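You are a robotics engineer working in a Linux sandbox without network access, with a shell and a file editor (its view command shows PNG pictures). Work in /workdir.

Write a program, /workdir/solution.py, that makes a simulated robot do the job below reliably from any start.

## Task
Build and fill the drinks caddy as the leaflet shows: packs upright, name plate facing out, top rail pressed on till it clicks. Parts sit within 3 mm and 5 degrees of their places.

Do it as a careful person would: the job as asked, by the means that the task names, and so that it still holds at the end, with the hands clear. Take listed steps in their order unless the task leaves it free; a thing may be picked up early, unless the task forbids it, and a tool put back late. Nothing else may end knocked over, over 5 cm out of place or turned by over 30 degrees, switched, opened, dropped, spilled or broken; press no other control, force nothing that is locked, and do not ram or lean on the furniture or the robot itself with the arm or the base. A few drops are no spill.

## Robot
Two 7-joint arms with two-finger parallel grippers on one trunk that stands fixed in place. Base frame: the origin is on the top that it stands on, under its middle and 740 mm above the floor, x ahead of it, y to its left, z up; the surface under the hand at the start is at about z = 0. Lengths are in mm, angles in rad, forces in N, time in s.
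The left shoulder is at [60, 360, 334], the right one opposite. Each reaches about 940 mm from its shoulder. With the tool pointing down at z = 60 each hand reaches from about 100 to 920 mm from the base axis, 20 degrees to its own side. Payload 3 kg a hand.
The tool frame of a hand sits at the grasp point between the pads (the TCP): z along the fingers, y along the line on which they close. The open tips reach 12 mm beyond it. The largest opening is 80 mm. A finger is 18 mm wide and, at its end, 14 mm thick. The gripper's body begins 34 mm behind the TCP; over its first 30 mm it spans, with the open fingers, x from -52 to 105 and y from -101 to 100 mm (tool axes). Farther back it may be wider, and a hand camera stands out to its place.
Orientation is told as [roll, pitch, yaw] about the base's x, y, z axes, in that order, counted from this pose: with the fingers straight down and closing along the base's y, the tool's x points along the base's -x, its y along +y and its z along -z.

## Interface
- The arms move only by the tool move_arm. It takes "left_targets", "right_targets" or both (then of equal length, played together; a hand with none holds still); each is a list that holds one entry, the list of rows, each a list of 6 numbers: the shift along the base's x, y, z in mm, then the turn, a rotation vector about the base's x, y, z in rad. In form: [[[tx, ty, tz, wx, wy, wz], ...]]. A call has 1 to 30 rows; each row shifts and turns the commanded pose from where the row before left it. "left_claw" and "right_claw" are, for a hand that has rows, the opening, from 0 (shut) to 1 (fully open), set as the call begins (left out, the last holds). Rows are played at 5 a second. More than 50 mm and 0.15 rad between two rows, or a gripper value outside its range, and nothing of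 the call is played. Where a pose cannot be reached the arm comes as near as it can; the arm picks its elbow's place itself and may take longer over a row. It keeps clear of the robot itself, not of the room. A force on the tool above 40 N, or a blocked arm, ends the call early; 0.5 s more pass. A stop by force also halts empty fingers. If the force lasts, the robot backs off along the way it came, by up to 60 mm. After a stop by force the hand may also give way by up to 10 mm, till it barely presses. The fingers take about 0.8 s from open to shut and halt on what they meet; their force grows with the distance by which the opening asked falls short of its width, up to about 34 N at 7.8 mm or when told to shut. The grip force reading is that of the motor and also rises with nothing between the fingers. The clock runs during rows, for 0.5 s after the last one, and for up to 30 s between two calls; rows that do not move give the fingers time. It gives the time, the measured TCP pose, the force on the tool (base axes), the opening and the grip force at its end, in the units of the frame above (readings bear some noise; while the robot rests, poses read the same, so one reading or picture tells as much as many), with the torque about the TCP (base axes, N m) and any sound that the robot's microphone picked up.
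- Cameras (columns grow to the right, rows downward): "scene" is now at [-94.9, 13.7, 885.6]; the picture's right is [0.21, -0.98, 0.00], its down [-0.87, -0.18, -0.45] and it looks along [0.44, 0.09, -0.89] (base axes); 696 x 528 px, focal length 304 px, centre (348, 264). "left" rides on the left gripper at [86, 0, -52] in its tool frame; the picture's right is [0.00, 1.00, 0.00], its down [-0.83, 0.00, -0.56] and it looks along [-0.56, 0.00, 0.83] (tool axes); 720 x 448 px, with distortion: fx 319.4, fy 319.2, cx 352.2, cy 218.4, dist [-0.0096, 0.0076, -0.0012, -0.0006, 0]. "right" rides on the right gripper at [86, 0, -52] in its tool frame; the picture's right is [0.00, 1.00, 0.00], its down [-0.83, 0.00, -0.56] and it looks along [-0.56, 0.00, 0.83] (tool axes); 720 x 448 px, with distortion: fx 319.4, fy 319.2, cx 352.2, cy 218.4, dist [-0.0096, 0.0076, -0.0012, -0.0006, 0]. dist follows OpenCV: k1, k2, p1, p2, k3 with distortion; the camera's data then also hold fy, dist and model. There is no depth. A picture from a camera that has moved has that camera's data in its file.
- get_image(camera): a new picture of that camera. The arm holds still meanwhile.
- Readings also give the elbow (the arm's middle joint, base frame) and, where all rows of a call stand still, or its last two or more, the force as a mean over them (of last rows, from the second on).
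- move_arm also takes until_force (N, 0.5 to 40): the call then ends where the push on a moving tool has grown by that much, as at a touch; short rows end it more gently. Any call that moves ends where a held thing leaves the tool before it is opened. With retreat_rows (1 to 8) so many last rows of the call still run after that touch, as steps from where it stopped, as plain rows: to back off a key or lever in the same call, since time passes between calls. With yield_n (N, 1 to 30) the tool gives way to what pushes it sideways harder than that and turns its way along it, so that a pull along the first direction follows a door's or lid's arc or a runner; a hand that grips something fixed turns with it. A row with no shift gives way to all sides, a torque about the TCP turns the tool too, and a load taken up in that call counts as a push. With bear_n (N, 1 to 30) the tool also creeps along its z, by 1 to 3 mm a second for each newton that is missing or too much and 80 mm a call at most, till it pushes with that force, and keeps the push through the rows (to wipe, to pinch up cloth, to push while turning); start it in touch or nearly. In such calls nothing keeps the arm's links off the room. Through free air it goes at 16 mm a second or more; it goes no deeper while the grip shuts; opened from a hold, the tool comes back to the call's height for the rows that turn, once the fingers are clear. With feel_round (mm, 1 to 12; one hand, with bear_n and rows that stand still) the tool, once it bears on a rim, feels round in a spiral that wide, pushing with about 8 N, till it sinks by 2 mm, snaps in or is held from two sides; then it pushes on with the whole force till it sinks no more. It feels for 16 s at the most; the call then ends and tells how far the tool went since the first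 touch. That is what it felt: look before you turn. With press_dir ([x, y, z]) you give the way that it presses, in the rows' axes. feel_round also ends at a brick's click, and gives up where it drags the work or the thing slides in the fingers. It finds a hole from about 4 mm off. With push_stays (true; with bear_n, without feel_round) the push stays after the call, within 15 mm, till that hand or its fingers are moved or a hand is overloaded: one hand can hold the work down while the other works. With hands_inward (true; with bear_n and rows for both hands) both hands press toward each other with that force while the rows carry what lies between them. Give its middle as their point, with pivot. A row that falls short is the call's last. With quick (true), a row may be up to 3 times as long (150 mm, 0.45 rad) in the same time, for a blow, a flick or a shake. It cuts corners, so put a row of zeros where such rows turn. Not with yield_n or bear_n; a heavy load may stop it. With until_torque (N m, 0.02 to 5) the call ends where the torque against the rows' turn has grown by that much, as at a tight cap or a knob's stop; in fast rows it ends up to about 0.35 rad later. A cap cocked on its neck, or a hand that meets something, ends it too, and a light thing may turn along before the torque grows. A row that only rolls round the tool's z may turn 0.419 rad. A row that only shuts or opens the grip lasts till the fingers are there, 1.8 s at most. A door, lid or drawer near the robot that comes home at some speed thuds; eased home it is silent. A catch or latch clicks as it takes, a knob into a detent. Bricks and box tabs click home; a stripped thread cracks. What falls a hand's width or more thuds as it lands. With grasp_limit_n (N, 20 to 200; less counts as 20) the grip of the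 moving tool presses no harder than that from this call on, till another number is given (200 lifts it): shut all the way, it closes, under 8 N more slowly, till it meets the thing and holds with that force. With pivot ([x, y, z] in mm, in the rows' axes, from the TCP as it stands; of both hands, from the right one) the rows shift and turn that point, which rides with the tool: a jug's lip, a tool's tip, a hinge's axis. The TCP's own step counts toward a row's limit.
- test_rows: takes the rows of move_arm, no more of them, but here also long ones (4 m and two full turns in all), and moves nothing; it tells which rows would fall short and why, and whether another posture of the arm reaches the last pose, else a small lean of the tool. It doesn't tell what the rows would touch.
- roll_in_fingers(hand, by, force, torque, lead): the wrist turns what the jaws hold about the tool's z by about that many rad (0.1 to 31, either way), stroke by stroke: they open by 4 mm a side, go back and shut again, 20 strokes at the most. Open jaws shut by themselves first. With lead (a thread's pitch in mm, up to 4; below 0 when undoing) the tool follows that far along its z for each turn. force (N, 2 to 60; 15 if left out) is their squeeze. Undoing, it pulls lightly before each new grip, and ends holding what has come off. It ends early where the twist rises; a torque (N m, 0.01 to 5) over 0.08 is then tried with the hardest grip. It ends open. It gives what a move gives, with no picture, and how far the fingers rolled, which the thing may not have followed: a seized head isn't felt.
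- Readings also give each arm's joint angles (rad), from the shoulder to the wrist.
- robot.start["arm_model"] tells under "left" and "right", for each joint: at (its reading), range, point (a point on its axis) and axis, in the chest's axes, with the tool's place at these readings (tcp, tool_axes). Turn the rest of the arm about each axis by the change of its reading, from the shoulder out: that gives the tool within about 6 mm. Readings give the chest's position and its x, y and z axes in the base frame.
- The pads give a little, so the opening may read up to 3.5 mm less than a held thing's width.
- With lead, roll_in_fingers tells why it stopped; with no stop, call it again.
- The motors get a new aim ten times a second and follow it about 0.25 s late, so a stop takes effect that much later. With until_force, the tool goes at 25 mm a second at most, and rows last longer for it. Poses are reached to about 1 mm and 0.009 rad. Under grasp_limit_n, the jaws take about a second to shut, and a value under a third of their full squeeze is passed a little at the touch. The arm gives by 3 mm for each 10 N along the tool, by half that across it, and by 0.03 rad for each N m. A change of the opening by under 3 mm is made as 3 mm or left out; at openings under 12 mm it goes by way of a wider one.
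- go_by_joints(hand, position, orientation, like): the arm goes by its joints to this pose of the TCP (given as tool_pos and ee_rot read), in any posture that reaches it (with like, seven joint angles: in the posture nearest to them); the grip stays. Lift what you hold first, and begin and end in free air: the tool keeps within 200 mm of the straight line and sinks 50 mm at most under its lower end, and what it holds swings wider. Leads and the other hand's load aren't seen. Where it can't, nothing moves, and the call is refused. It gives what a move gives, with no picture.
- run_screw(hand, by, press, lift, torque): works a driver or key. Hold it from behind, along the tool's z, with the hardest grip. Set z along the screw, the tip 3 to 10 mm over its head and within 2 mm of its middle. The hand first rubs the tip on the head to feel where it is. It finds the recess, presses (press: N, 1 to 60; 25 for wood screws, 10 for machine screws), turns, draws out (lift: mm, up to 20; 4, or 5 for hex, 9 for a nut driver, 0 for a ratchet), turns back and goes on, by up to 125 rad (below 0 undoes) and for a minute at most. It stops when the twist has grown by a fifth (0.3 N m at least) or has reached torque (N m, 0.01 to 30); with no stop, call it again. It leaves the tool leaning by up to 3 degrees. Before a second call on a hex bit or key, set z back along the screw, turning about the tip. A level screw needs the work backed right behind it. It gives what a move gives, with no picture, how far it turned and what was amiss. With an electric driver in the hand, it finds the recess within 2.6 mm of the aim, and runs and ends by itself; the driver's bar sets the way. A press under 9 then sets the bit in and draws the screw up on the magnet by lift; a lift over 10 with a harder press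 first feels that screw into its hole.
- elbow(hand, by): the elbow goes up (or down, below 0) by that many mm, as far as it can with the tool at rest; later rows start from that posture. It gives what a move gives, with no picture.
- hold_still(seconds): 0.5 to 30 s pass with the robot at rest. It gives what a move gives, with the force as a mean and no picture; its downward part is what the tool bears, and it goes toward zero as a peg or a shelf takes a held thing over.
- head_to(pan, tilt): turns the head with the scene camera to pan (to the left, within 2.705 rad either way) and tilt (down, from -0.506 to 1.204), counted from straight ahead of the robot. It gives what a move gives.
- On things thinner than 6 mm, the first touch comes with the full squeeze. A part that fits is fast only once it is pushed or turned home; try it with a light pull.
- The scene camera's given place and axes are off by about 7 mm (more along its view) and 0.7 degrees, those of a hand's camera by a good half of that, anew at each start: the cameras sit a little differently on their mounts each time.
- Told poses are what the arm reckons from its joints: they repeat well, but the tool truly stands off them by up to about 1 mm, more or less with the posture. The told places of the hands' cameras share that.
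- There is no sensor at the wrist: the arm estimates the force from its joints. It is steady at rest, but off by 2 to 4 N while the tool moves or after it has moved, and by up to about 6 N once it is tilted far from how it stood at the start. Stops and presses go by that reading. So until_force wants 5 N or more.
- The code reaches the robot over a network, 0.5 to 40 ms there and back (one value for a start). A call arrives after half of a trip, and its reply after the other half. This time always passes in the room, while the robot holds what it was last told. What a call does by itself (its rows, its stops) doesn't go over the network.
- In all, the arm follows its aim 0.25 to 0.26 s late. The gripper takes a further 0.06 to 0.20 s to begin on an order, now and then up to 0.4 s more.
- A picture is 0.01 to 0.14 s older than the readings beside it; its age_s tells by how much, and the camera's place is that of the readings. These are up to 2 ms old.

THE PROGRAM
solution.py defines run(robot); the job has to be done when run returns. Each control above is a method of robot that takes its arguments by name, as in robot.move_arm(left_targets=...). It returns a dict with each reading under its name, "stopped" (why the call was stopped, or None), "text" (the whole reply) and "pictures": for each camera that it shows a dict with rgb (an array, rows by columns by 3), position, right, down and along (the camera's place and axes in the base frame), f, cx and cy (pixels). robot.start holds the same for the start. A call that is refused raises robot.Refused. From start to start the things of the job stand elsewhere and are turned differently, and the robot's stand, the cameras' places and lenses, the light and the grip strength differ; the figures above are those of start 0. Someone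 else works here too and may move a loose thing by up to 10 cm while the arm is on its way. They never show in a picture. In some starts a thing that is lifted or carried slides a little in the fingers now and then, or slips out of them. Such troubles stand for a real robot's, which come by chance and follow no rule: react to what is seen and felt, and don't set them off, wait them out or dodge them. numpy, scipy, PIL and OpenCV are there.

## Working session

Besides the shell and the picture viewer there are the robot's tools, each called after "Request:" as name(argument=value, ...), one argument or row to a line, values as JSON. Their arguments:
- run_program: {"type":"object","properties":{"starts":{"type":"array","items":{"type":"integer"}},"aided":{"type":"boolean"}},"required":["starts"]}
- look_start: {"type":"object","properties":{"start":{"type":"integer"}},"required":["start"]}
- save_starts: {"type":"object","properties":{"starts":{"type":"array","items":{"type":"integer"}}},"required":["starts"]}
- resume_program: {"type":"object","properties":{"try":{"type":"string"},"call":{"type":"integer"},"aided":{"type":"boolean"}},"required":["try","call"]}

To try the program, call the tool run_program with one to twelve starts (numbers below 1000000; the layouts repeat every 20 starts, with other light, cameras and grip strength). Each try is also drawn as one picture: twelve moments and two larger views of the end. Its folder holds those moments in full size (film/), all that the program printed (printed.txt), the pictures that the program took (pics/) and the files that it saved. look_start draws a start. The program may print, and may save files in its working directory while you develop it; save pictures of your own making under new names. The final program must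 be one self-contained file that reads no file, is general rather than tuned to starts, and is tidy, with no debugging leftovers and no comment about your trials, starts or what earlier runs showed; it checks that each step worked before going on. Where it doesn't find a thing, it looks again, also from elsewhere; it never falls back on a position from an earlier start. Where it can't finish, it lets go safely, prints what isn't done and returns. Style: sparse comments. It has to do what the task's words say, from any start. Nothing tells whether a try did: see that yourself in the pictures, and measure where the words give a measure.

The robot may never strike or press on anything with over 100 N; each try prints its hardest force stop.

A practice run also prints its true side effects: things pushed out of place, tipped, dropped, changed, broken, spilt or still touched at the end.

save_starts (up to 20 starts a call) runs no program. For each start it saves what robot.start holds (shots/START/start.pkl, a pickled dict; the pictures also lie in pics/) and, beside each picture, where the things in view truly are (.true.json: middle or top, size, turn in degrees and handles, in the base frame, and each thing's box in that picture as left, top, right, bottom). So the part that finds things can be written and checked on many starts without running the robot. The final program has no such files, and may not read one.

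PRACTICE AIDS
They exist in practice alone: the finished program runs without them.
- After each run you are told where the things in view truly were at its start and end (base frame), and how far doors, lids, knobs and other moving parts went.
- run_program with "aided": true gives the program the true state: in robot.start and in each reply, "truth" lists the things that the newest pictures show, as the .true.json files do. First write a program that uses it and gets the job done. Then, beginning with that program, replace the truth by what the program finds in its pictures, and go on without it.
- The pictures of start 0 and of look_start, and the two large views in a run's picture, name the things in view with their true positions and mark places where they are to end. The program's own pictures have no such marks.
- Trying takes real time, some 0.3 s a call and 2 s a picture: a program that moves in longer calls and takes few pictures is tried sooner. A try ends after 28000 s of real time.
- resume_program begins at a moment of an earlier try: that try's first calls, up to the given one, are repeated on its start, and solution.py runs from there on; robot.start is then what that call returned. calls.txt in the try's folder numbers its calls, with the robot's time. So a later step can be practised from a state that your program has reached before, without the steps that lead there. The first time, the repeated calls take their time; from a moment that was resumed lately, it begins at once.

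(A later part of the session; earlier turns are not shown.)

```bash
cd /workdir && cat src/g_scene.py
```

```text
# ---------------------------------------------------------------- knowing where things are

# For each hand: where its camera looks (point, distance, yaw, tilt), and what it seeks in which part of the table.
LOOKS = {"left": (((400, 520, 0), 370, 0, 0.6), ((340, 480, 30), 290, 1.0, 0.45), ((380, 200, 0), 400, -0.6, 0.6),
                  ((300, 140, 0), 370, -1.0, 0.45)),
         "right": (((450, -400, 0), 400, 0, 0.6), ((420, -330, 20), 320, 1.6, 0.1), ((380, -170, 20), 320, 3.0, 0.1),
                   ((450, -120, 0), 400, 0, 0.6), ((400, -130, 20), 300, 0, 0.1), ((400, -100, 20), 320, -1.2, 0.1),
                   ((330, 60, 0), 400, 0.6, 0.6))}
KIT = {"left": (("long side", SIDE, 2), ("middle wall", MIDDLE, 1), ("top rail", RAIL, 1)),
       "right": (("divider", DIVIDER, 5), ("pack", PACK, 8), ("name plate", PLATE, 1))}
ZONES = {"left": ((150, 520), (250, 660)), "right": ((180, 620), (-520, 150)), "base": ((150, 420), (-30, 330))}
SEEN, FOUND, PRINTED = 0.5, 0.6, 0.09


class Scene(Cell):
    def __init__(self, robot):
        super().__init__(robot)
        self.base, self.leaflet = Thing("base", BASE, None), Thing("leaflet", LEAFLET, None)
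        self.overviews = {}

    def screens(self, *apart):
        held = {arm.held: (Shape(arm.held.shape.boxes + GROW * 2), arm.T @ inv(arm.grasp))
                for arm in self.arms.values() if arm.held}
        return [held.get(thing, (thing.shape, thing.T)) for thing in self.things + self.racks
                if thing not in apart and not thing.lost]

    def looks_of(self, thing):
        """The shape to know a thing by: the base counts with what has been built on it."""
        parts = [(part.shape, part.home) for part in self.things if part.home is not None and part.shape is not PACK]
        return built_shape(parts) if thing is self.base else thing.shape

    def loose(self, shape=None):
        return [thing for thing in self.things if thing.home is None and thing not in (self.base, self.leaflet)
                and shape in (None, thing.shape)]

    def holder(self, thing):
        return next((arm for arm in self.arms.values() if arm.held is thing), None)

    def watcher(self, at):
        """The arm to look at a place with: the nearer one, unless it holds something."""
        arm = self.arms["left" if at[1] > 220 else "right"]
        return self.other(arm) if arm.held else arm

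    def move_base(self, T):
        self.base.T = T
        for thing in self.things:
            if thing.home is not None:
                thing.T = T @ thing.home

    def look_round(self, arm, at, count, distance=240):
        poses = [arm.viewpoint(at, distance, yaw, tilt) for yaw in np.arange(12) * PI / 6 for tilt in (0.7, 0.35, 0)]
        return [self.view(arm, T) for T in self.varied(arm, poses, count)]

    def glance(self, arm, thing):
        """A picture of a thing from aside, at the least turn of the hand."""
        yaw = np.arctan2(-arm.T[1, 0], -arm.T[0, 0])
        for turn in (0.7, 1.4, 2.2, 0):
            poses = [arm.viewpoint(thing.middle, 230, yaw + way * turn, tilt) for way in (-1, 1) for tilt in (0, 0.35)]
            for T in self.usable(arm, poses, 20, 2)[:1]:
                return [self.view(arm, T)]
        return [arm.look()]

    def survey(self):
        for arm in self.arms.values():
            known = list(self.things)
            for swing in (0, 0.35, -0.35):
                self.things = list(known)
                try:
                    self.take_stock(arm, swing)
                    break
                except Trouble as trouble:
                    print("Looking again:", trouble)
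            else:
                raise Trouble("not all parts were found")
        self.outlines = self.trays()
        self.racks = [Thing("rack", RACKS[thing.shape], thing.T) for thing in self.things if thing.shape in RACKS]

    def take_stock(self, arm, swing):
        poses = [arm.viewpoint(at, distance, yaw + swing, tilt) for at, distance, yaw, tilt in LOOKS[arm.side]]
        views = [self.view(arm, T) for T in poses if self.usable(arm, [T], 10, 10)]
        self.find_base(arm, views)
        self.overviews[arm.side] = views
        if len(self.overviews) == 2:
            self.find_leaflet(sum(self.overviews.values(), []))
        for name, shape, count in KIT[arm.side]:
            if shape is PACK:
                found = search(views, PACK, ZONES[arm.side], count + 4, (0, TRAY_TOP), PACK_RESTS, self.screens())
                things = self.name_packs(views, found, list(TINTS))
            else:
                found = search(views, racked_shape(shape), ZONES[arm.side], count + 1, (TRAY_TOP,), STANDING, self.screens())
                things = [Thing(name, shape, T) for score, T in found[:count] if score > FOUND]
            if len(things) < count:
                raise Trouble("a %s is missing" % name)
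            self.things += things

    def find_base(self, arm, views):
        """Finds the base, and from it how this hand's camera sits."""
        def merit(T):
            return sum(sorted(support([view], BASE, snap([view], BASE, T, (16, 16, 12, 0, 0, 0.04))) for view in views)[-2:])

        base = self.base
        base.T = max(candidates(views, BASE, 0, ZONES["base"], 6, step=2.5) + [base.T] * (base in self.things), key=merit)
        close = self.look_round(arm, base.middle, 5)
        calibrate(arm, views + close, base)
        base.T = max((base.T, base.T @ ABOUT_FACE), key=lambda T: support(close, SLOT, T))
        if len(close) < 3 or support(close, BASE, base.T) < 0.6:
            raise Trouble("the base is not clear to see")
        arm.recentre(pad_offset(views + close, arm.width))
        arm.doubt = 0
        if base not in self.things:
            self.things.append(base)

    def find_leaflet(self, views):
        found = [fit(views, LEAFLET, snap(views, LEAFLET, leaning(LEAFLET_X, y), (14, 25, 3, 0, 0, 0.05)),
                     (8, 8, 2, 0.005, 0.01, 0.03)) for y in range(10, 330, 40)]
        self.leaflet.T = max(found, key=lambda T: support(views, LEAFLET, T))
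        if support(views, LEAFLET, self.leaflet.T) < SEEN:
            raise Trouble("the leaflet is not clear to see")
        self.things.append(self.leaflet)

    def name_packs(self, views, found, flavours):
        """Picks the packs of these flavours from found poses, by their colours: all of them or none."""
        screens, found = self.screens(), [(score, T) for score, T in found if score > SEEN]
        others = [screens + [(PACK, U) for score, U in found if score > 0.6 and not overlaps(PACK, T, [(PACK, U)], 6)] for _, T in found]
        tints = [tint_of(views, T, hiding) for (_, T), hiding in zip(found, others)]
        cost = np.array([[(norm(tint - TINTS[flavour]) / 0.3) ** 2 + (0.8 - score) * 4
                          for tint, (score, _) in zip(tints, found)] for flavour in flavours])
        rows, columns = linear_sum_assignment(cost)
        if len(rows) < len(flavours) or cost[rows, columns].max() > 1.3:
            return []
        packs = []
        for flavour, k in zip(flavours, columns):
            T = found[k][1] if found[k][1][2, 2] > -0.7 else found[k][1] @ head_down(PACK)
            wrong_way = uprightness(views, T, others[k]) < (-0.5 if T[2, 2] > 0.7 else 0)
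            packs.append(Thing(flavour, PACK, T @ head_down(PACK) if wrong_way else T))
        return packs

    def spot(self, views, thing, reach=5.0):
        """Corrects the pose of a resting thing from new pictures; tells whether they show it there."""
        shape, screens, prior = self.looks_of(thing), self.screens(thing), levelled(thing.shape, thing.T)
        turn, axes = reach * 1.6 / np.max(shape.hi - shape.lo), rot(EZ * yaw_of(prior))
        along = 0.6 if shape is DIVIDER else reach  # its dark ends are too faint to go by
        T = snap(views, shape, prior, (along, reach, 1.2, 0, 0, turn), screens, axes)
        T = fit(views, shape, T, (along / 2, reach / 2, 1, 0.003, 0.003, turn), screens, prior=prior, axes=axes)
        if support(views, shape, T, screens, 1) < SEEN:
            return False
        if thing is self.base:
            self.move_base(flat(*T[:3, 3], yaw_of(T)))
        else:
            thing.T = T
        return True

    def leans(self, views, wall):
        """Whether the pictures show a long side tipped against a rim of its groove."""
        screens = self.screens(wall)
        poses = [fit(views, SIDE, wall.T @ pose(R=rot(EX * lean)), (1, 1, 0.7, 0.02, 0.003, 0.005), screens, axes=wall.T[:3, :3])
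                 for lean in (0, -0.17, 0.17)]
        upright, *tipped = (support(views, SIDE, T, screens, 1) for T in poses)
        return max(tipped) > max(upright + 0.15, SEEN)

    def find_lost(self):
        for _ in range(6):
            for thing in [thing for thing in self.things if thing.lost][:1]:
                self.find_again(thing)

    def find_again(self, thing):
        """Seeks a thing that is no longer where it was, near there first, and notes neighbours that have moved too."""
        thing.lost, at, score = True, thing.middle * (1, 1, 0), 0
        arm, seek = self.watcher(at), self.seek_base if thing is self.base else self.seek
        near = 70 + np.max(thing.shape.hi - thing.shape.lo) / 2 + 50 * (thing.shape in (BASE, PACK))
        for distance, reach in ((270, near), (400, 300)):
            views = self.look_round(arm, at + 15 * EZ, 5, distance)
            if thing is not self.base and norm(self.base.middle - at) < 150:
                self.spot(views, self.base)
            for other in self.loose():
                if not other.lost and not self.holder(other) and norm((other.middle - at)[:2]) < 100:
                    other.lost = support(views, other.shape, other.T, self.screens(other), 1) < 0.35
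            score = max(score, seek(views, thing, [around(x, reach) for x in at[:2]]))
            if score > FOUND + 0.1:
                break
        if score < FOUND:
            raise Trouble("the %s is not to be found" % thing.name)
        thing.lost = False

    def seek_base(self, views, base, region):
        scored = [(0, base.T)]
        for T in [base.T, *candidates(views, BASE, 0, region, 4, step=2)]:
            self.move_base(T if T[:3, 0] @ scored[0][1][:3, 0] > 0 else T @ ABOUT_FACE)
            if self.spot(views, base, 8):
                scored.append((support(views, self.looks_of(base), base.T, self.screens(base), 1) + 0.1, base.T))
        score, T = max(scored, key=lambda item: item[0])
        self.move_base(T)
        return score

    def seek(self, views, thing, region):
        """Notes the likeliest pose of a thing in a region; tells how well the pictures bear that out."""
        shape, screens = thing.shape, self.screens()
        found = search(views, shape, region, 3, FLOORS, PACK_RESTS if shape is PACK else PART_RESTS, screens)
        found += [(score, T) for score, T in [polish(views, shape, thing.T, screens, True)] if not overlaps(shape, T, screens, 4)]
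        if len(views) > 2:
            slanted = search_fallen(views, shape, region, screens, [(tray.shape, tray.T) for tray in self.outlines])
            found += [(score - 0.02, T) for score, T in slanted[:4]]
        if shape is PACK:
            found = [(1, pack.T) for pack in self.name_packs(views, found, [thing.name])]
        score, T = max(found, key=lambda item: item[0], default=(0, None))
        if score > FOUND:
            thing.T = T @ head_down(PLATE) if shape is PLATE and T[2, 2] < -0.7 else T
        return score

    def read_plate(self, plate):
        """Turns the name plate's axes so that its print stands upright on the face toward -y, as far as pictures tell."""
        def merit(T, side):
            eye, face = apply(T, arm.mount[:3, 3]), apply(plate.T, [(x, 2.2 * side, z) for x in (-30, 0, 30) for z in (10, 24)])
            if any(hidden(apply(inv(at), eye), apply(inv(at), face), shape.boxes).sum() > 1 for shape, at in self.screens(plate)):
                return 0
            return side * plate.T[:3, 1] @ (eye - plate.middle) / norm(eye - plate.middle)

        arm, marks = self.watcher(plate.middle), {}
        poses = self.usable(arm, [arm.viewpoint(plate.middle, distance, yaw, tilt) for distance in (220, 270)
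                                  for yaw in np.arange(16) * PI / 8 for tilt in (-0.2, 0, 0.15, 0.3)], 15)
        for side in sorted((-1, 1), key=lambda side: side * plate.T[0, 1]):
            for T in [T for T in sorted(poses, key=lambda T: -round(5 * merit(T, side)))[:2] if merit(T, side) > 0.25]:
                views = [self.view(arm, T)]
                if not self.spot(views, plate):
                    plate.lost = True
                    raise Trouble("it is no longer there")
                mark = lettering(views, plate.T, side, self.screens(plate))
                if mark:
                    marks[side] = mark
                    break
            if max(marks.get(side, [0])) > PRINTED:
                break
        if marks:
            side = max(marks, key=lambda side: max(marks[side]))
            if len(marks) == 1 and max(marks[side]) < PRINTED:
                side = -side
            elif marks[side][1] > max(marks[side][0], PRINTED):
                plate.T = plate.T @ head_down(PLATE)
            if side > 0:
                plate.T = plate.T @ ABOUT_FACE

    def trays(self):
        """The two trays, placed by the parts that stand in their racks."""
        trays = []
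        for racked, ahead in ((self.loose(MIDDLE), -35), (self.loose(DIVIDER) + self.loose(PLATE), 65.5)):
            yaw = np.median([yaw_of(thing.T) % PI for thing in racked]) - PI / 2
            local = np.median([thing.T[:3, 3] @ rot(EZ * yaw) for thing in racked], 0)
            trays.append(Thing("tray", TRAY, flat(0, 0, 0, yaw) @ flat(local[0] + ahead, local[1], 0)))
        return trays

    def bare_spots(self, shared):
        """Points of the table with nothing round them, which one hand reaches easily, or both if shared."""
        spots = np.array([(x, y, 0) for x in range(380, 670, 47) for y in range(-600, -90, 50)], float)
        costs = np.array([arm.postures([pose(spot + 78 * EZ, DOWN) for spot in spots])[1] for arm in self.arms.values()])
        easy = (costs.max(0) if shared else costs.min(0)) < 1.5
        needed = np.array([box((-40, 40), (-40, 40), (3, 110)), box((-75, 75), (-100, 100), (110, 260))])
        room = separations(solids(needed, [pose(spot) for spot in spots]), self.obstacles(floor=False), 20).reshape(-1, 2).min(1)
        return sorted(spots[easy & (room > 10)], key=lambda spot: -spot[1])[:8]
```

```bash
cd /workdir && cat src/h_handling.py
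```

```text
# ---------------------------------------------------------------- choosing grips

# Where along a standing part the pads may go, how far below its top, and where along a lying one.
GRIPS = {PLATE: ((0, 16, 32), (7, 3), (0, 25)), SIDE: ((0, 28, 84), (8, 5), (0, 28, 84, 118)),
         MIDDLE: ((0, 28, 56), (10,), (0, 28, 56, 118)), DIVIDER: ((ROW_Y,), (4.5,), (ROW_Y,)),
         RAIL: ((0, 25), (7.5,), (0, 40, 60)), PACK: ((0,), (10, 5), (0, 16, 32))}
TILTS = (0, -0.2, 0.2, -0.38, 0.38, -0.6, 0.6, -0.8, 0.8)
OPEN_BY, LET_GO_BY, TIP = 12.0, 3.0, 12.6
# How far above its place a part is when the pictures for aiming are taken.
AIMING_HEIGHTS = {PLATE: (110, 17), SIDE: (130, 17), MIDDLE: (130, 17), DIVIDER: (70,), PACK: (92,), RAIL: (55,)}

Grip = namedtuple("Grip", "cost arm grasp width spare goal", defaults=[OPEN_BY, None])


def upward(T):
    """The axis of a resting thing that points most nearly up, in its own axes."""
    k = np.abs(T[2, :3]).argmax()
    return np.eye(3)[k] * np.sign(T[2, k])


@functools.lru_cache(maxsize=None)
def grasps(shape, up):
    """The ways to take a part from its side `up`, with the hand's body and its camera clear of the part."""
    up, (lo, hi) = np.array(up), body_of(shape)
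    size, (offsets, depths, lying) = hi - lo, GRIPS[shape]
    bites, tilts = [(depth, 0) for depth in (depths if up[2] else (11, 6, 2))], TILTS
    if up[1] and shape is not PACK:
        # A fallen part is pinched by its edges with the fingertips, askew where the hand cannot share its slant.
        bites = [(overlap + size[2] / 2 * abs(skew) - TIP, skew) for overlap in (14, 9, 5.4, 3)
                 for skew in (0, -0.15, 0.15, -0.3, 0.3) if overlap + size[2] * abs(skew) < 20]
        tilts = TILTS[:5]
    offsets = sorted({x * side for x in (offsets if up[2] else lying) for side in (-1, 1)}, key=lambda x: (abs(x), x))
    found, body, height = [], solids(shape.boxes, np.eye(4)), size @ np.abs(up)
    for across in np.eye(3)[(up == 0) & (size < 60)]:
        along = np.cross(across, up)
        for x, (depth, skew), yaw, tilt in itertools.product(offsets, bites, (0, PI), tilts):
            axes = np.c_[along, across, up] @ rot(EX * skew)
            grasp = pose((lo + hi) / 2, axes) @ pose((x, 0, height / 2 - depth), pointing(yaw, tilt))
            if abs(x) + 8 < size @ np.abs(along) / 2 and separation(solids(np.vstack([HAND, LENS]), grasp), body) > 1:
                cost = abs(x) / 25 + 0.1 * (bites[0][0] - depth) + 10 * abs(skew) + abs(across[0] * up[2])
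                # Close before a low camera, the rail hides the caddy.
                cost += 25 * max(0.1 - tilt, 0) * (shape is RAIL and up[2] > 0)
                found.append((cost + abs(up[0]) * (3 * across[2] + size[0] / 50), grasp, size @ np.abs(axes[:, 1])))
    return found


def by_edges(grasp):
    return abs(grasp[2, 1]) > 0.5


def grips_from(arm, shape, up):
    return [Grip(cost, arm, grasp, width) for cost, grasp, width in grasps(shape, tuple(up))]


def effort(arm, poses, *lifts):
    """How awkward it is to hold each tool pose, and to rise from it by each of the lifts."""
    costs = [arm.postures(poses + np.outer((0, 0, up, 0), (0, 0, 0, 1)))[1] for up in (0, *lifts)]
    return np.max(costs, 0) + 2 * np.arccos(-poses[:, 2, 2].clip(-1, 1)) ** 2


def cheapest(grips, limit=30):
    return sorted((grip for grip in grips if grip.cost < limit), key=lambda grip: grip.cost)


def beside(grip, others):
    """Those of the other grips for which the hand that has this grip leaves room."""
    if not others:
        return []
    poses = np.array([[other.grasp, other.grasp @ pose(-EZ * HOVER)] for other in others])
    theirs = np.vstack([hand(pair, other.width + OPEN_BY) for pair, other in zip(poses, others)])
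    own = hand([grip.grasp, grip.grasp @ pose(-EZ * HOVER)], grip.width + OPEN_BY)
    room = separations(theirs, own, 25).reshape(len(others), -1).min(1)
    return [other._replace(cost=other.cost + (25 - free) / 10) for other, free in zip(others, room) if free > 8]


class Planner(Scene):
    def parts(self):
        return [thing for thing in self.loose() if thing.shape is not PACK]

    def movable(self, thing, fixed):
        """The loose things that can be got out of a thing's way: packs, and parts of its own kind."""
        return [other for other in self.loose() if other.shape in (PACK, thing.shape) and not other.lost
                and other is not thing and other not in fixed]

    def picks(self, thing, arm, fixed=()):
        """The grips with which an arm reaches a resting thing."""
        def room(grip):
            return separation(hand(shifted(thing.T @ grip.grasp, 2 * EZ), grip.width + grip.spare), obstacles, 8)

        obstacles = self.obstacles([thing, *self.movable(thing, fixed)])
        grips = [grip if room(grip) > 2 else grip._replace(spare=5, cost=grip.cost + 3)
                 for grip in grips_from(arm, thing.shape, upward(thing.T))]
        grips = [grip for grip in grips if room(grip) >= 1]
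        if not grips:
            return []
        poses, free = thing.T @ np.array([grip.grasp for grip in grips]), np.array([room(grip) for grip in grips])
        cost = effort(arm, poses, HOVER, 60) + (8 - free) / 5 + (arm.side in self.parked)
        for missed in thing.missed:
            cost += [2 * (norm(gap(missed.grasp, grip.grasp)[:3]) < 8) + 2 * (missed.arm is arm)
                     + 4 * (missed.arm is arm and np.allclose(missed.grasp, grip.grasp)) for grip in grips]
        grips = cheapest([grip._replace(cost=grip.cost + more) for grip, more in zip(grips, cost)], 50)
        # Of pinches that differ only in depth and skew, the best will do.
        return cheapest({tuple(grip.grasp[0].round(2)) if by_edges(grip.grasp) else k: grip for k, grip in enumerate(grips[::-1])}.values(), 50)

    def deliveries(self, thing, grips, goals):
        """One arm's grips, each with every goal that it reaches."""
        pairs = [grip._replace(goal=goal) for grip in grips for goal in goals if (goal @ grip.grasp)[2, 2] < -0.3][:3000]
        if not pairs:
            return []
        height = AIMING_HEIGHTS[thing.shape][0]
        cost = effort(pairs[0].arm, np.array([grip.goal @ grip.grasp for grip in pairs]), height / 2, height)
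        return cheapest([grip._replace(cost=grip.cost + more) for grip, more in zip(pairs, cost)], 60)

    def least_blocked(self, thing, grips, taking, fixed=(), leeway=0):
        """The grips that have only movable things in their way, and the fewest of those; each with these things."""
        loose = self.movable(thing, fixed)
        bodies, obstacles = [solids(other.boxes, other.T) for other in loose], self.obstacles([thing, *loose])
        found = []
        for grip, early in itertools.product(grips[:500], (0, 8, 16) if thing.shape is DIVIDER else (0,)):
            swept = []
            if taking:
                swept.append(hand([shifted(thing.T @ grip.grasp, EZ * z) for z in (2, HOVER, 100)], grip.width + grip.spare))
            if grip.goal is not None:
                heights = (early + leeway, HOVER, 100 - leeway)
                swept.append(hand([shifted(grip.goal @ grip.grasp, EZ * z) for z in heights], grip.width + LET_GO_BY))
            if separation(np.vstack(swept), obstacles, 4) < 0.5:
                continue
            if grip.goal is not None:
                swept.append(solids(thing.shape.boxes, shifted(grip.goal, EZ * 20)))
            blocking = [other for other, body in zip(loose, bodies) if separation(np.vstack(swept), body, 4) < 3.5]
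            found.append((grip._replace(cost=grip.cost + 0.4 * early), blocking))
            if sum(not blocking for _, blocking in found) == 30:
                break
        fewest = min((len(blocking) for _, blocking in found), default=0)
        return sorted((item for item in found if len(item[1]) == fewest), key=lambda item: item[0].cost)

    def last_grips(self, thing, arm, goals, fixed=()):
        """The grips that an arm could be given in the air to take the thing to one of the goals."""
        grips = self.deliveries(thing, grips_from(arm, thing.shape, EZ), goals)
        grips = {grip.grasp.tobytes(): grip for grip in grips[::-1]}.values()
        return self.least_blocked(thing, cheapest(grips), False, fixed)

    def free_last_grips(self, thing, arm, goals):
        return [grip for grip, blocking in self.last_grips(thing, arm, goals) if not blocking]

    def relays(self, thing, own, back):
        """The other hand's grips beside this one that leave room for one of the grips to take the thing back with."""
        sides = [grip for up in (EZ, -EZ, EX, -EX) for grip in grips_from(self.other(own.arm), thing.shape, up)]
        return (grip for grip in cheapest(beside(own, sides)) if not back or beside(grip, back))

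    def choose(self, thing, goals, fixed=()):
        """The grip to take a thing with, and the packs that have to make way; without a goal if it has to change hands."""
        picks = {arm: self.picks(thing, arm, fixed) for arm in self.arms.values()}
        direct = cheapest([grip for grips in picks.values() for grip in self.deliveries(thing, grips, goals)], 60)
        options = self.least_blocked(thing, direct, True, fixed)[:1]
        if not options or options[0][1] or options[0][0].cost > 6:
            for arm, grips in picks.items():
                last = self.last_grips(thing, self.other(arm), goals, fixed)
                for grip, blocking in self.least_blocked(thing, grips, True, fixed) if last else ():
                    onward = cheapest(beside(grip, [other for other, _ in last]))
                    if onward:
                        options.append((grip._replace(cost=grip.cost + onward[0].cost + 4), blocking + last[0][1]))
        if not options and thing.shape is not PACK:
            able = [arm for arm in picks if self.last_grips(thing, arm, goals, fixed)]
            for arm, grips in picks.items() if able else ():
                back = self.free_last_grips(thing, arm, goals)
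                options += itertools.islice(((grip._replace(cost=grip.cost + (15 if arm in able else 22)), blocking)
                                             for grip, blocking in self.least_blocked(thing, grips, True, fixed)
                                             if any(self.relays(thing, grip, back))), 1)
        return min(options, key=lambda option: option[0].cost + 6 * len(option[1]), default=(None, None))


# ---------------------------------------------------------------- taking, passing and setting down

class Handler(Planner):
    def fetch(self, thing, goals, waiting=()):
        """Takes the thing so that it can go to one of goals(), after setting aside the packs in the way; gives the arm."""
        for _ in range(12):
            self.find_lost()
            grip, blocking = self.choose(thing, goals(), [*waiting, *self.parts()])
            if grip is None:
                return None
            if blocking:
                self.set_aside(blocking[0], (*waiting, thing))
            elif self.take(thing, grip):
                return grip.arm
        raise Trouble("it could not be taken")

    def take(self, thing, grip):
        arm, before = grip.arm, thing.T
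        thing.missed.append(grip)
        self.travel(arm, shifted(thing.T @ grip.grasp, EZ * HOVER), grip.width + grip.spare)
        thing.lost = not self.spot([arm.look()], thing)
        if thing.lost or norm(gap(before, thing.T)[:2]) > 4:
            thing.missed.pop()
            return False
        if not self.close_on(thing, grip, EZ):
            thing.lost = not self.spot([arm.look()], thing)
            return False
        thing.missed = []
        if arm.follow(line(arm.aim, shifted(arm.aim, EZ * 12), 4) + [shifted(arm.aim, EZ * HOVER)]):
            raise Trouble("it is stuck")
        return True

    def fingertip(self, arms, thing, moves):
        """An arm and a tool pose that put the shut fingers on a thing's top, with room to go on by each of the moves."""
        lo, hi = body_of(thing.shape)
        top = apply(thing.T, (lo + hi) / 2) + EZ * (TIP + ((hi - lo) / 2 / np.maximum(np.abs(thing.T[2, :3]), 1e-3)).min())
        poses = np.array([pose(top, pointing(yaw_of(thing.T) + k * PI / 4, tilt)) for k in range(8) for tilt in TILTS[:7]])
        ways = np.array([[shifted(T, move) for move in moves] for T in poses])
        room = separations(hand(ways, 0), self.obstacles([thing]), 6).reshape(len(poses), -1).min(1)
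        options = [(cost - free / 2, arm, T) for arm in arms for T, free, cost in
                   zip(poses, room, np.maximum(effort(arm, ways[:, 0], HOVER), effort(arm, ways[:, -1], HOVER))) if cost < 10 and free > -1]
        return min(options, key=lambda option: option[0], default=(None,) * 3)[1:]

    def settled(self, thing, T, obstacles):
        """Where a thing would lie level if it were left at T, or None if it would lie aslant."""
        for floor in FLOORS:
            rest = laid(thing.shape, T, floor)
            if separation(solids(thing.shape.boxes, shifted(rest, 1.5 * EZ)), obstacles, 1) > 0:
                below = flat(*apply(rest, (thing.shape.lo + thing.shape.hi) / 2)[:2], floor)
                return rest if separation(solids(np.array([box((-3, 3), (-3, 3), (-2, 0))]), below), obstacles, 1) < 0 else None

    def drag(self, thing, goals):
        """Slides a thing that no grip suits to where one will, with the fingertips bearing on it, or else makes room round it."""
        start, obstacles = thing.T, self.obstacles([thing])
        long = (thing.shape.hi - thing.shape.lo).argmax()
        axes = rot(EZ * np.arctan2(start[1, long], start[0, long]))
        moves = [axes @ (a, b, 0) for a in (0, -60, 60, -120, 120) for b in (0, -18, 18, -36, 36, -54, 54, -80, 80)]
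        ends = [(move, self.settled(thing, shifted(start, move), obstacles)) for move in moves[1:]]
        for move, end in sorted(ends, key=lambda item: norm(item[0]) + 50 * (item[1] is None)):
            way = np.linspace(0 * move, move, 9)
            room = [separation(solids(thing.shape.boxes, shifted(start, step + 2.5 * EZ)), obstacles, 1) for step in way]
            arm, T = self.fingertip(self.arms.values(), thing, way - 2 * EZ) if min(room) > room[0] - 2 else (None, None)
            thing.T = shifted(start, move) if end is None else end
            suits = arm and self.choose(thing, goals, self.parts())[0]
            thing.T = start
            if suits:
                self.travel(arm, shifted(T, EZ * HOVER), 0)
                arm.follow(line(shifted(T, 24 * EZ), shifted(T, -8 * EZ), 3), until_force=7)
                arm.shift(move, 5, bear_n=8, press_dir=[0, 0, -1], until_force=22)
                arm.aim, thing.T, thing.lost = arm.T, shifted(start, move) if end is None else end, True
                return self.withdraw(arm)
        near = [pack for pack in self.loose(PACK) if not pack.lost and 0 < norm(pack.middle - thing.middle) < 150]
        if thing.shape is PACK or not near:
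            raise Trouble("no grip suits the %s" % thing.name)
        self.set_aside(min(near, key=lambda pack: norm(pack.middle - thing.middle)), [thing])

    def close_on(self, thing, grip, away):
        """Comes in from the direction `away` and grips; tells whether that worked."""
        arm, target = grip.arm, thing.T @ grip.grasp
        for start, end in ((22, 12), (12, 0)):
            lag = gap(arm.T, arm.aim) * (end == 0)
            way = [nudged(shifted(target, away * d), lag) for d in (start, end)]
            if arm.follow(way[:end > 0] + line(*way, 4), until_force=10):
                arm.shift(away * 0.8)
                break
        if norm(gap(arm.T, target)[:3]) < 3.5:
            arm.rows([STILL], 0)
            if max(grip.width - 4.5, 0.5) < arm.width < grip.width + 2:
                miss = gap(np.eye(4), inv(target) @ arm.T) * (1, 0, 1, 0, 1, 0)
                arm.held, arm.grasp = thing, grip.grasp @ nudged(np.eye(4), miss)
                arm.span, arm.opening, arm.inspected = arm.width, grip.width, False
                return True
            arm.rows([STILL], grip.width + grip.spare)
        self.withdraw(arm, away)
        return False

    def withdraw(self, arm, away=EZ):
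        arm.shift(away * HOVER, 20, rest=2)

    def let_go(self, arm, by, away=EZ):
        thing, arm.held = arm.held, None
        thing.T = arm.T @ inv(arm.grasp)
        arm.rows([STILL], arm.opening + by)
        self.withdraw(arm, away)

    def feel_grasp(self, arm, view):
        """Measures in a picture how the load sits between the fingers; tells how well that is borne out."""
        shape, axes = arm.held.shape, view.tool[:3, :3]
        start, spans, sigmas = view.tool @ inv(arm.grasp), (1.8, 2, 0.6, 0, 0, 0), (1.5, 1.5, 0.7, 0.003, 0.008, 0.01)
        if by_edges(arm.grasp):
            spans, sigmas = (2, 2, 3, 0.2, 0.06, 0), (1.5, 1.5, 2, 0.1, 0.04, 0.01)
        elif shape is DIVIDER:
            spans, sigmas = (0, *spans[1:]), (0.2, *sigmas[1:])
        T = fit([view], shape, snap([view], shape, start, spans, axes=axes), sigmas, prior=start, axes=axes)
        arm.grasp = inv(T) @ view.tool
        return support([view], shape, T, swell=2)

    def has_slid(self, arm, least=SEEN, view=None):
        """Whether a picture casts doubt on how the load sits; right after an inspection that takes more."""
        inspected, arm.inspected = arm.inspected, False
        return self.feel_grasp(arm, view or arm.look()) < least - 0.25 * inspected

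    def inspect(self, arm):
        """Shows the load to the other hand's camera from the side, to find how it has slid."""
        other, shape = self.other(arm), arm.held.shape
        angles = np.array(list(itertools.product((-1, 1), (0, 0.3), (-0.35, 0, 0.35), np.arange(4) * PI / 2)))
        relative = np.array([pose((0, 0, 25), rot(EX * side * (PI / 2 + lean)) @ rot(EY * swing) @ rot(EZ * roll)) @ pose(-EZ * 250)
                             for side, lean, swing, roll in angles]) @ inv(other.mount)
        here, k = self.meeting(arm, relative, 3 * angles[:, 1] + 6 * np.abs(angles[:, 2]))
        if here is None:
            raise Trouble("it cannot be shown to the other hand")
        self.travel(arm, here)
        view = self.view(other, here @ relative[k])
        screens, axes = [(Shape(np.vstack([HAND, finger_boxes(arm.width)])), arm.T)], arm.T[:3, :3]
        random = np.random.default_rng(0)
        slides = random.normal(size=(60000, 6)) * (9, 1, 10, 0, 0.8, 0) * random.random((60000, 1)) ** 0.5
        sway = np.kron(np.eye(2), arm.grasp[:3, :3] ** 2) @ (3, 0.5, 3, 0, 0.05, 0)
        poses = hunt([view], [ridges(view.rgb)], shape, arm.T @ twisted(np.eye(4), slides) @ inv(arm.grasp), sway, 8)
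        poses = [fit([view], shape, T, (3, 0.8, 3, 0.006, 0.05, 0.006), screens, axes=axes) for T in poses]
        T = max(poses, key=lambda T: support([view], shape, T, screens, 1))
        if support([view], shape, T, screens, 1) < SEEN:
            raise Trouble("it is not clear to see between the fingers")
        change = gap(inv(arm.grasp), inv(arm.T) @ T) * (1, 0, 1, 0, 1, 0)
        arm.grasp, arm.inspected = inv(nudged(inv(arm.grasp), change)), True
        self.feel_grasp(arm, arm.look())
        self.park(other)

    def passing(self, giver, goals):
        """Where to offer the load, and the other hand's grip: one that suits the goals, or one from which it can come back."""
        thing, taker, own = giver.held, self.other(giver), Grip(0, giver, giver.grasp, giver.opening)
        for options in (lambda: beside(own, self.free_last_grips(thing, taker, goals)),
                        lambda: list(itertools.islice(self.relays(thing, own, self.free_last_grips(thing, giver, goals)), 60))):
            grips = options()
            if grips:
                here, k = self.meeting(giver, [inv(giver.grasp) @ grip.grasp for grip in grips], [grip.cost for grip in grips])
                if here is not None:
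                    return here, grips[k]
        raise Trouble("the hands cannot meet")

    def hand_over(self, giver, goals):
        thing, taker = giver.held, self.other(giver)
        here, grip = self.passing(giver, goals)
        self.travel(giver, here)
        if self.has_slid(giver):
            return self.inspect(giver)
        thing.T = giver.T @ inv(giver.grasp)
        self.travel(taker, thing.T @ grip.grasp @ pose(-EZ * HOVER), grip.width + OPEN_BY)
        views, screens = [taker.look()], [(Shape(np.vstack([HAND, finger_boxes(giver.width)])), giver.T)]
        found = snap(views, thing.shape, thing.T, (4, 4, 3, 0, 0, 0), screens, taker.T[:3, :3])
        thing.T = fit(views, thing.shape, found, (2.5, 2.5, 1.5, 0.012, 0.012, 0.012), screens, prior=thing.T, axes=taker.T[:3, :3])
        if support(views, thing.shape, thing.T, screens, 2) < SEEN or not self.close_on(thing, grip, -taker.T[:3, 2]):
            return self.inspect(giver)
        self.let_go(giver, OPEN_BY, -giver.T[:3, 2])
        self.park(giver)

    def ready(self, thing, goals, leeway=0):
        """The grip and goal with which the held thing can come within leeway above a goal, after changing hands if need be."""
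        for _ in range(6):
            arm = self.holder(thing)
            grips = self.deliveries(thing, [Grip(0, arm, arm.grasp, arm.opening)], goals)
            for grip, _ in self.least_blocked(thing, grips, False, leeway=leeway)[:1]:
                return grip
            self.hand_over(arm, goals)
        raise Trouble("it cannot be held as it has to be")

    def spots_for(self, shape, up=EZ, shared=False):
        """Poses for a shape on the bare table, with its side `up` on top and room for a hand across its wide faces."""
        rest = laid(shape, pose(R=Rotation.align_vectors([EZ], [up])[0].as_matrix()) @ pose(-(shape.lo + shape.hi) / 2), 0)
        spots = [flat(*spot, yaw) for spot in self.bare_spots(shared) for yaw in np.arange(8) * PI / 4]
        needed = np.array([box((-75, 75), (-105, 105), (105, 260)), box(around(0, shape.hi[0] + 15), (-20, 20), (8, 105))])
        room = separations(solids(needed, spots), self.obstacles(), 10).reshape(-1, 2).min(1)
        return [spot @ rest for spot, free in zip(spots, room) if free > 5]

    def set_aside(self, pack, waiting=()):
        """Stands a pack on a bare spot, or else lays it there as it lies."""
        for up, shared in ((EZ, True), (EZ, False), (upward(pack.T), False)):
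            if self.fetch(pack, lambda: self.spots_for(PACK, up, shared), waiting):
                return self.set_down(pack, self.spots_for(PACK, up, shared))
        self.drag(pack, self.spots_for(PACK, upward(pack.T)))

    def set_down(self, thing, goals):
        for _ in range(3):
            grip = self.ready(thing, goals)
            arm, goal = grip.arm, grip.goal
            self.travel(arm, shifted(goal, EZ * 25) @ arm.grasp)
            if not self.has_slid(arm):
                break
            self.inspect(arm)
        else:
            raise Trouble("it does not stay put between the fingers")
        above, below = (shifted(goal, EZ * z) @ arm.grasp for z in (5, -4))
        arm.follow(line(arm.aim, above, 5, 0.05) + line(above, below, 1.5), until_force=7)
        self.let_go(arm, 20)
        thing.T = pose(thing.T[:3, 3] * (1, 1, 0) + goal[2, 3] * EZ, goal[:3, :3])
        thing.lost = not self.spot([arm.look()], thing, 7)

    def lay_down(self, arm):
        """Puts a part on the bare table as it is held, or else on what lies below it."""
        thing, T = arm.held, arm.T @ inv(arm.grasp)
        corners = apply(T, np.where(CORNERS > 0, thing.shape.hi, thing.shape.lo))
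        foot = np.r_[corners.mean(0)[:2], corners[:, 2].min()]
        poses = [flat(*spot[:2], HOVER, yaw) @ shifted(arm.T, -foot) for spot in self.bare_spots(False) for yaw in np.arange(8) * PI / 4]
        for pose_above in self.usable(arm, poses, 20, 6)[:1] if poses else ():
            self.travel(arm, pose_above)
        arm.shift(-EZ * (arm.T[2, 3] - TIP / 2), 4, until_force=7)
        self.let_go(arm, 20)
        thing.lost = True

    def empty_hands(self):
        for arm in self.arms.values():
            if arm.held:
                try:
                    self.set_down(arm.held, self.spots_for(arm.held.shape))
                except Trouble as trouble:
                    print("Trying again:", trouble)
        for arm in self.arms.values():
            if arm.held:
                self.lay_down(arm)
```

```bash
cd /workdir && cat src/i_job.py
```

```text
# ---------------------------------------------------------------- the job

# The heights at which a part that goes straight down changes between creeping and moving freely.
STRAIGHT_IN = {DIVIDER: (50, 43, 26, 19, 4, -3), PACK: (51, 43, 4, -3), RAIL: (40, 33, 18, 10)}
# Where else to try, along the camera's line of sight, in which a picture tells least.
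SIDE_STEPS = {DIVIDER: (0, 2, -2), PACK: (0, 2.5, -2.5), RAIL: (0, 1.6, -1.6)}
# The height under which a part has passed all that it can catch on.
LOOSE_AT = {PLATE: 4.5, SIDE: 4.5, MIDDLE: 4.5, DIVIDER: 19.5, PACK: 20, RAIL: 3}


def either_way(x, y, z, yaw=0.0):
    return [flat(x, y, z, yaw), flat(x, y, z, yaw + PI)]


def steps():
    """The leaflet's steps, each a list of tasks in free order: a name, a shape and the poses on the base that will do."""
    def row(flavours, y):
        return [(name, PACK, either_way(x, y, BASE_TOP)) for name, x in zip(flavours, CELL_X)]

    return [[("name plate", PLATE, [flat(0, PLATE_Y, GROOVE_FLOOR)])],
            [("long side", SIDE, either_way(0, y, GROOVE_FLOOR)) for y in (-SIDE_Y, SIDE_Y)],
            [("middle wall", MIDDLE, either_way(0, 0, GROOVE_FLOOR))],
            [("divider", DIVIDER, either_way(x, 0, BASE_TOP, PI / 2)) for x in NOTCH_X],
            row(BACK_ROW, ROW_Y), row(FRONT_ROW, -ROW_Y),
            [("top rail", RAIL, either_way(0, 0, WALL_TOP))]]


class Job(Handler):
    def __init__(self, robot):
        super().__init__(robot)
        self.todo = steps()

    def goals(self, homes):
        return [self.base.T @ home for home in homes]

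    def easiest(self, tasks):
        """Shares out the parts among the tasks; gives the task with the least in its way, and its part."""
        def distance(task):
            return min(norm((self.goals(task[2])[0][:3, 3] - arm.shoulder)[:2]) for arm in self.arms.values())

        tasks = sorted(tasks, key=distance)
        # Close to a shoulder the hand has to lean over the next cells, so they stay empty till then.
        if tasks[0][1] is PACK and distance(tasks[0]) < 250:
            del tasks[1:]
        things = [thing for thing in self.loose() if any(thing.name == task[0] for task in tasks)]
        cost, blocked = np.full((2, len(tasks), len(things)), 999.0)
        for (i, (name, _, homes)), (j, thing) in itertools.product(enumerate(tasks), enumerate(things)):
            if thing.name == name:
                grip, blocking = self.choose(thing, self.goals(homes))
                cost[i, j] = grip.cost if grip else 99
                blocked[i, j] = sum(1 if other.shape is PACK else 9 for other in blocking) if grip else 99
        i, j = min(zip(*linear_sum_assignment(cost ** 2 + 30 * (blocked % 9))), key=lambda pair: blocked[pair])
        return tasks[i], things[j]

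    def work(self):
        self.survey()
        setbacks = 0
        while self.todo:
            try:
                self.empty_hands()
                self.find_lost()
                task, thing = self.easiest(self.todo[0])
                self.install(thing, task[2])
            except Trouble as trouble:
                setbacks += 1
                if setbacks > 12:
                    raise
                print("Trying again:", trouble)
                continue
            self.todo[0] = [other for other in self.todo[0] if other is not task]
            self.todo, setbacks = [step for step in self.todo if step], 0

    def install(self, thing, homes):
        """Takes a part and puts it in its place, trying again for as long as it is still in hand."""
        if thing.shape is PLATE:
            self.read_plate(thing)
        if thing.shape is PACK and self.choose(thing, self.goals(homes))[0] is None:
            self.set_aside(thing)
        if not self.fetch(thing, lambda: self.goals(homes)):
            self.drag(thing, self.goals(homes))
            raise Trouble("the %s lay where no grip suited it" % thing.name)
        for attempt in range(6):
            try:
                if attempt:
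                    self.inspect(self.holder(thing))
                grip = self.ready(thing, self.goals(homes), LOOSE_AT[thing.shape])
                home = min(homes, key=lambda home: norm(gap(self.base.T @ home, grip.goal)[3:]))
                return self.insert(grip.arm, home)
            except Trouble as trouble:
                if not self.holder(thing):
                    raise
                print("Trying again:", trouble)
        raise Trouble("the %s would not go in" % thing.name)

    def aim(self, arm, home, trusting=False):
        """Hovers over the place and measures base and load in the same picture."""
        shape, before = arm.held.shape, self.base.T
        self.travel(arm, shifted(before @ home, EZ * AIMING_HEIGHTS[shape][0]) @ arm.grasp)
        view = arm.look()
        if self.has_slid(arm, 0.6, view):
            raise Trouble("it may have slid in the fingers")
        seen = self.spot([view], self.base)
        tipped = [wall for wall in self.things if shape is DIVIDER and wall.shape is SIDE and self.leans([view], wall)]
        if tipped or not (seen or trusting):
            self.park(arm)
            for wall in tipped:
                self.right(self.other(arm), wall)
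            if not seen:
                self.find_again(self.base)
            if trusting or norm(gap(before, self.base.T) * (1, 1, 1, 0, 0, 130)) > 4:
                raise Trouble("the caddy is not as it was")
            return self.aim(arm, home, True)
        for height in AIMING_HEIGHTS[shape][1:]:
            if arm.follow(line(arm.aim, shifted(self.base.T @ home, EZ * height) @ arm.grasp, 5, 0.03), rest=2, until_force=10):
                self.withdraw(arm)
                raise Trouble("something is in its way")
            view = arm.look()
            self.feel_grasp(arm, view)
            self.spot([view], self.base, 1.2)

    def right(self, arm, wall):
        """Stands a tipped long side upright again by pinching its top."""
        for grip in self.picks(wall, arm)[:1]:
            top = shifted(wall.T @ grip.grasp, EZ * (SIDE.hi[2] + 3 - grip.grasp[2, 3]))
            self.travel(arm, shifted(top, EZ * HOVER), 31)
            if not arm.follow(line(arm.aim, top, 5), until_force=10):
                for opening in (20, 12, 0, 14):
                    arm.rows([STILL], opening)
            self.withdraw(arm)

    def align(self, arm, target, point, tolerance):
        """Brings a point of the load to where the target would put it. The joints stick, so each try comes from one side."""
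        run_up = np.r_[2.5 * np.cross(EZ, arm.outward(target)) + 7 * EZ, 0, 0, 0.02]
        step = gap(arm.aim, target)
        for _ in range(5):
            arm.rows([step + run_up, STILL, -run_up * (1, 1, 0.4, 1, 1, 1), -run_up * (0, 0, 0.6, 0, 0, 0), STILL])
            turn = gap(arm.T, target)[5]
            error = apply(target, point) - apply(arm.T, point)
            if norm(error[:2]) < tolerance and abs(turn) < tolerance / 70:
                break
            step = np.r_[error - np.cross(EZ * turn, arm.T[:3, :3] @ point), 0, 0, turn]

    def creep(self, arm, poses, force):
        """Goes on from where the tool is as the poses go on from the first, slowly where they lie close."""
        way = poses[:1] + [T for a, b in zip(poses, poses[1:]) for T in line(a, b, 5 if norm(gap(a, b)[:3]) > 14 else 1.8, 0.02)]
        return arm.rows([gap(a, b) for a, b in zip(way, way[1:])], until_force=force)

    def approach(self, arm, target, point, tolerance):
        above = shifted(target, EZ * 7)
        if arm.aim[2, 3] > above[2, 3] and arm.follow(line(arm.aim, above, 5, 0.03), until_force=10):
            self.withdraw(arm)
            raise Trouble("something is in its way")
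        self.align(arm, target, apply(inv(arm.grasp), point), tolerance)

    def height(self, arm, goal, point=(0, 0, 0)):
        return apply(inv(goal) @ arm.T @ inv(arm.grasp), point)[2]

    def tip_in(self, arm, goal):
        """Sets one end of a wall into its groove, pushes it to the groove's end and lowers the rest."""
        length = 2 * arm.held.shape.hi[0]
        lead = np.sign(arm.grasp[0, 3] + 30 * arm.grasp[0, 0])
        corner = EX * lead * length / 2

        def tipped(ahead, aside, z, rise):
            return goal @ pose(corner + (lead * ahead, aside, z), rot(EY * lead * rise / length)) @ pose(-corner) @ arm.grasp

        for aside in (0, 0.8, -0.8, 1.6, -1.6):
            self.approach(arm, tipped(-3, aside, GROOVE_DEPTH + 4, 11), corner, 0.35)
            self.creep(arm, [tipped(-3, aside, z, 11) for z in (GROOVE_DEPTH + 4, 4, -4)], 7)
            if self.height(arm, goal, corner) < GROOVE_DEPTH / 2:
                break
        else:
            return
        self.creep(arm, [tipped(ahead, 0, z, rise) for ahead, z, rise in
                         ((-3, 0, 11), (-2, 2.5, 11), (1.5, 2.5, 9), (2.2, 2.5, 6), (2.9, 2.5, 3), (3.2, 2, 0), (3.2, -4, 0))], 14)

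    def lowest(self, arm, goal):
        """How far down the load can come before the hand meets something."""
        obstacles = self.obstacles()
        return next(z for z in np.r_[-3:60:0.5]
                    if z > 59 or separation(hand(shifted(goal, EZ * max(z, 0)) @ arm.grasp, arm.opening), obstacles, 1) > 0.3)

    def rock(self, arm, across):
        """Bears lightly on the bevels of the notches and moves to and fro, which lines up the walls."""
        strokes = ((0, 1.5), (1.7, 0.2), (-3.4, 0.2), (4.2, 0.3), (-5, 0.3), (2.5, 0.5))
        rows = [np.r_[(across * aside - EZ * down) / 2, 0, 0, 0] for aside, down in strokes for _ in range(2)]
        arm.rows(rows + [STILL], until_force=22)

    def slide_in(self, arm, goal):
        """Lowers the load straight into its place; where it lands on a rim, tries a little to the sides."""
        shape = arm.held.shape
        heights = np.maximum(STRAIGHT_IN[shape], self.lowest(arm, goal))
        depthwise = (goal @ arm.grasp)[:3, 0] * (1, 1, 0)
        depthwise /= norm(depthwise)

        def descend(aside, heights):
            stopped = self.creep(arm, [shifted(goal, EZ * z + aside) @ arm.grasp for z in heights], 12)
            return not stopped or self.height(arm, goal) < max(heights[-1], 0) + 2.5

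        for aside in np.outer(SIDE_STEPS[shape], depthwise):
            start = shifted(goal, EZ * heights[0] + aside) @ arm.grasp
            self.approach(arm, start, np.zeros(3), 0.6 if shape is PACK else 0.4)
            if descend(aside, heights):
                return
            if shape is DIVIDER and self.height(arm, goal) < NOTCH_DEPTH - BEVEL:
                self.rock(arm, goal[:3, 1])
                high = self.height(arm, goal)
                if descend(aside, [high, *heights[heights < high], heights[-1]]):
                    return
            high = self.height(arm, goal)
            if high < LOOSE_AT[shape] + 1:
                return
            arm.shift(EZ * (heights[0] - high), 8, rest=1)

    def insert(self, arm, home):
        thing, shape = arm.held, arm.held.shape
        self.aim(arm, home)
        goal = self.base.T @ home
        if shape in STRAIGHT_IN:
            self.slide_in(arm, goal)
        else:
            self.tip_in(arm, goal)
        if shape is RAIL:
            self.press(arm, goal)
        high = self.height(arm, goal)
        if high > LOOSE_AT[shape] + 1:
            arm.shift(EZ * (min(AIMING_HEIGHTS[shape][0], 70) - high), 10)
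            raise Trouble("it stopped %.0f mm above its place" % high)
        self.let_go(arm, LET_GO_BY if shape is PACK else 6)
        self.check(arm, thing, home)
        if shape is PLATE:
            self.read_plate(thing)
            if norm(gap(self.base.T @ home, thing.T)[3:]) > 1:
                raise Trouble("the name plate is the wrong way round")
        thing.T, thing.home = self.base.T @ home, home

    def press(self, arm, goal):
        """Pushes the rail home; it has to be heard to click."""
        clicks = arm.clicks
        for force in (33, 38):
            if self.height(arm, goal) < PEG_HEIGHT - 1:
                arm.shift(-EZ * (self.height(arm, goal) + 12), 1.2, until_force=force)
            if arm.clicks > clicks:
                return
        arm.shift(EZ * 40, 10)
        raise Trouble("it did not click")

    def tamp(self, arm, thing, high):
        """Pushes a part that stands high in its place down with the shut fingers."""
        arm, T = self.fingertip([arm], thing, np.outer((12, -high), EZ))
        if arm:
            self.travel(arm, shifted(T, 12 * EZ), 0)
            arm.shift(-EZ * (high + 16), 2, until_force=12)
            self.withdraw(arm)

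    def sits(self, views, thing, home):
        """Tells whether the pictures show the thing in its place; if not, notes where they show it."""
        shape, screens, goal = thing.shape, self.screens(thing), self.base.T @ home
        seated = fit(views, shape, goal, (1.5, 1.5, 1, 0.02, 0.01, 0.02), screens, (3, 2, 1.3, 1))
        other = fit(views, shape, snap(views, shape, shifted(goal, 6 * EZ), (3, 3, 12, 0, 0, 0), screens), ANYHOW, screens)
        score, doubt = (support(views, shape, T, screens, 2) for T in (seated, other))
        error = gap(goal, other)
        near = norm(error[:2]) < 3.5 and abs(error[2]) < 2.2 and norm(error[3:]) < 0.07
        if score > max(SEEN - 0.1, doubt - 0.15) or (near and doubt > SEEN - 0.1):
            thing.T = goal
            return True
        thing.T, thing.lost = other, doubt < SEEN
        return False

    def check(self, arm, thing, home):
        """Looks whether a part sits in its place, a second time from aside before believing that it does not."""
        thing.T = self.base.T @ home
        for attempt in range(3):
            views = [arm.look()] if thing.shape is PACK and not attempt else self.glance(arm, thing)
            self.spot(views, self.base, 3)
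            thing.lost = False
            if self.sits(views, thing, home):
                return
            error = gap(self.base.T @ home, thing.T)
            if attempt == 1 and not thing.lost and norm(error[:2]) < 4 and 2 < error[2] < LOOSE_AT[thing.shape] + 2:
                self.tamp(arm, thing, error[2])
                thing.T = self.base.T @ home
        raise Trouble("it does not sit in its place")

    def finish(self):
        try:
            self.empty_hands()
        except Trouble as trouble:
            print(trouble)
        for arm in self.arms.values():
            try:
                if arm.side not in self.parked:
                    self.park(arm)
            except Trouble as trouble:
                print(trouble)


def run(robot):
    job = Job(robot)
    try:
        job.work()
    except Trouble as trouble:
        print("Giving up:", trouble)
        print("Not done:", ", ".join(name for step in job.todo for name, _, _ in step))
    finally:
        job.finish()
```

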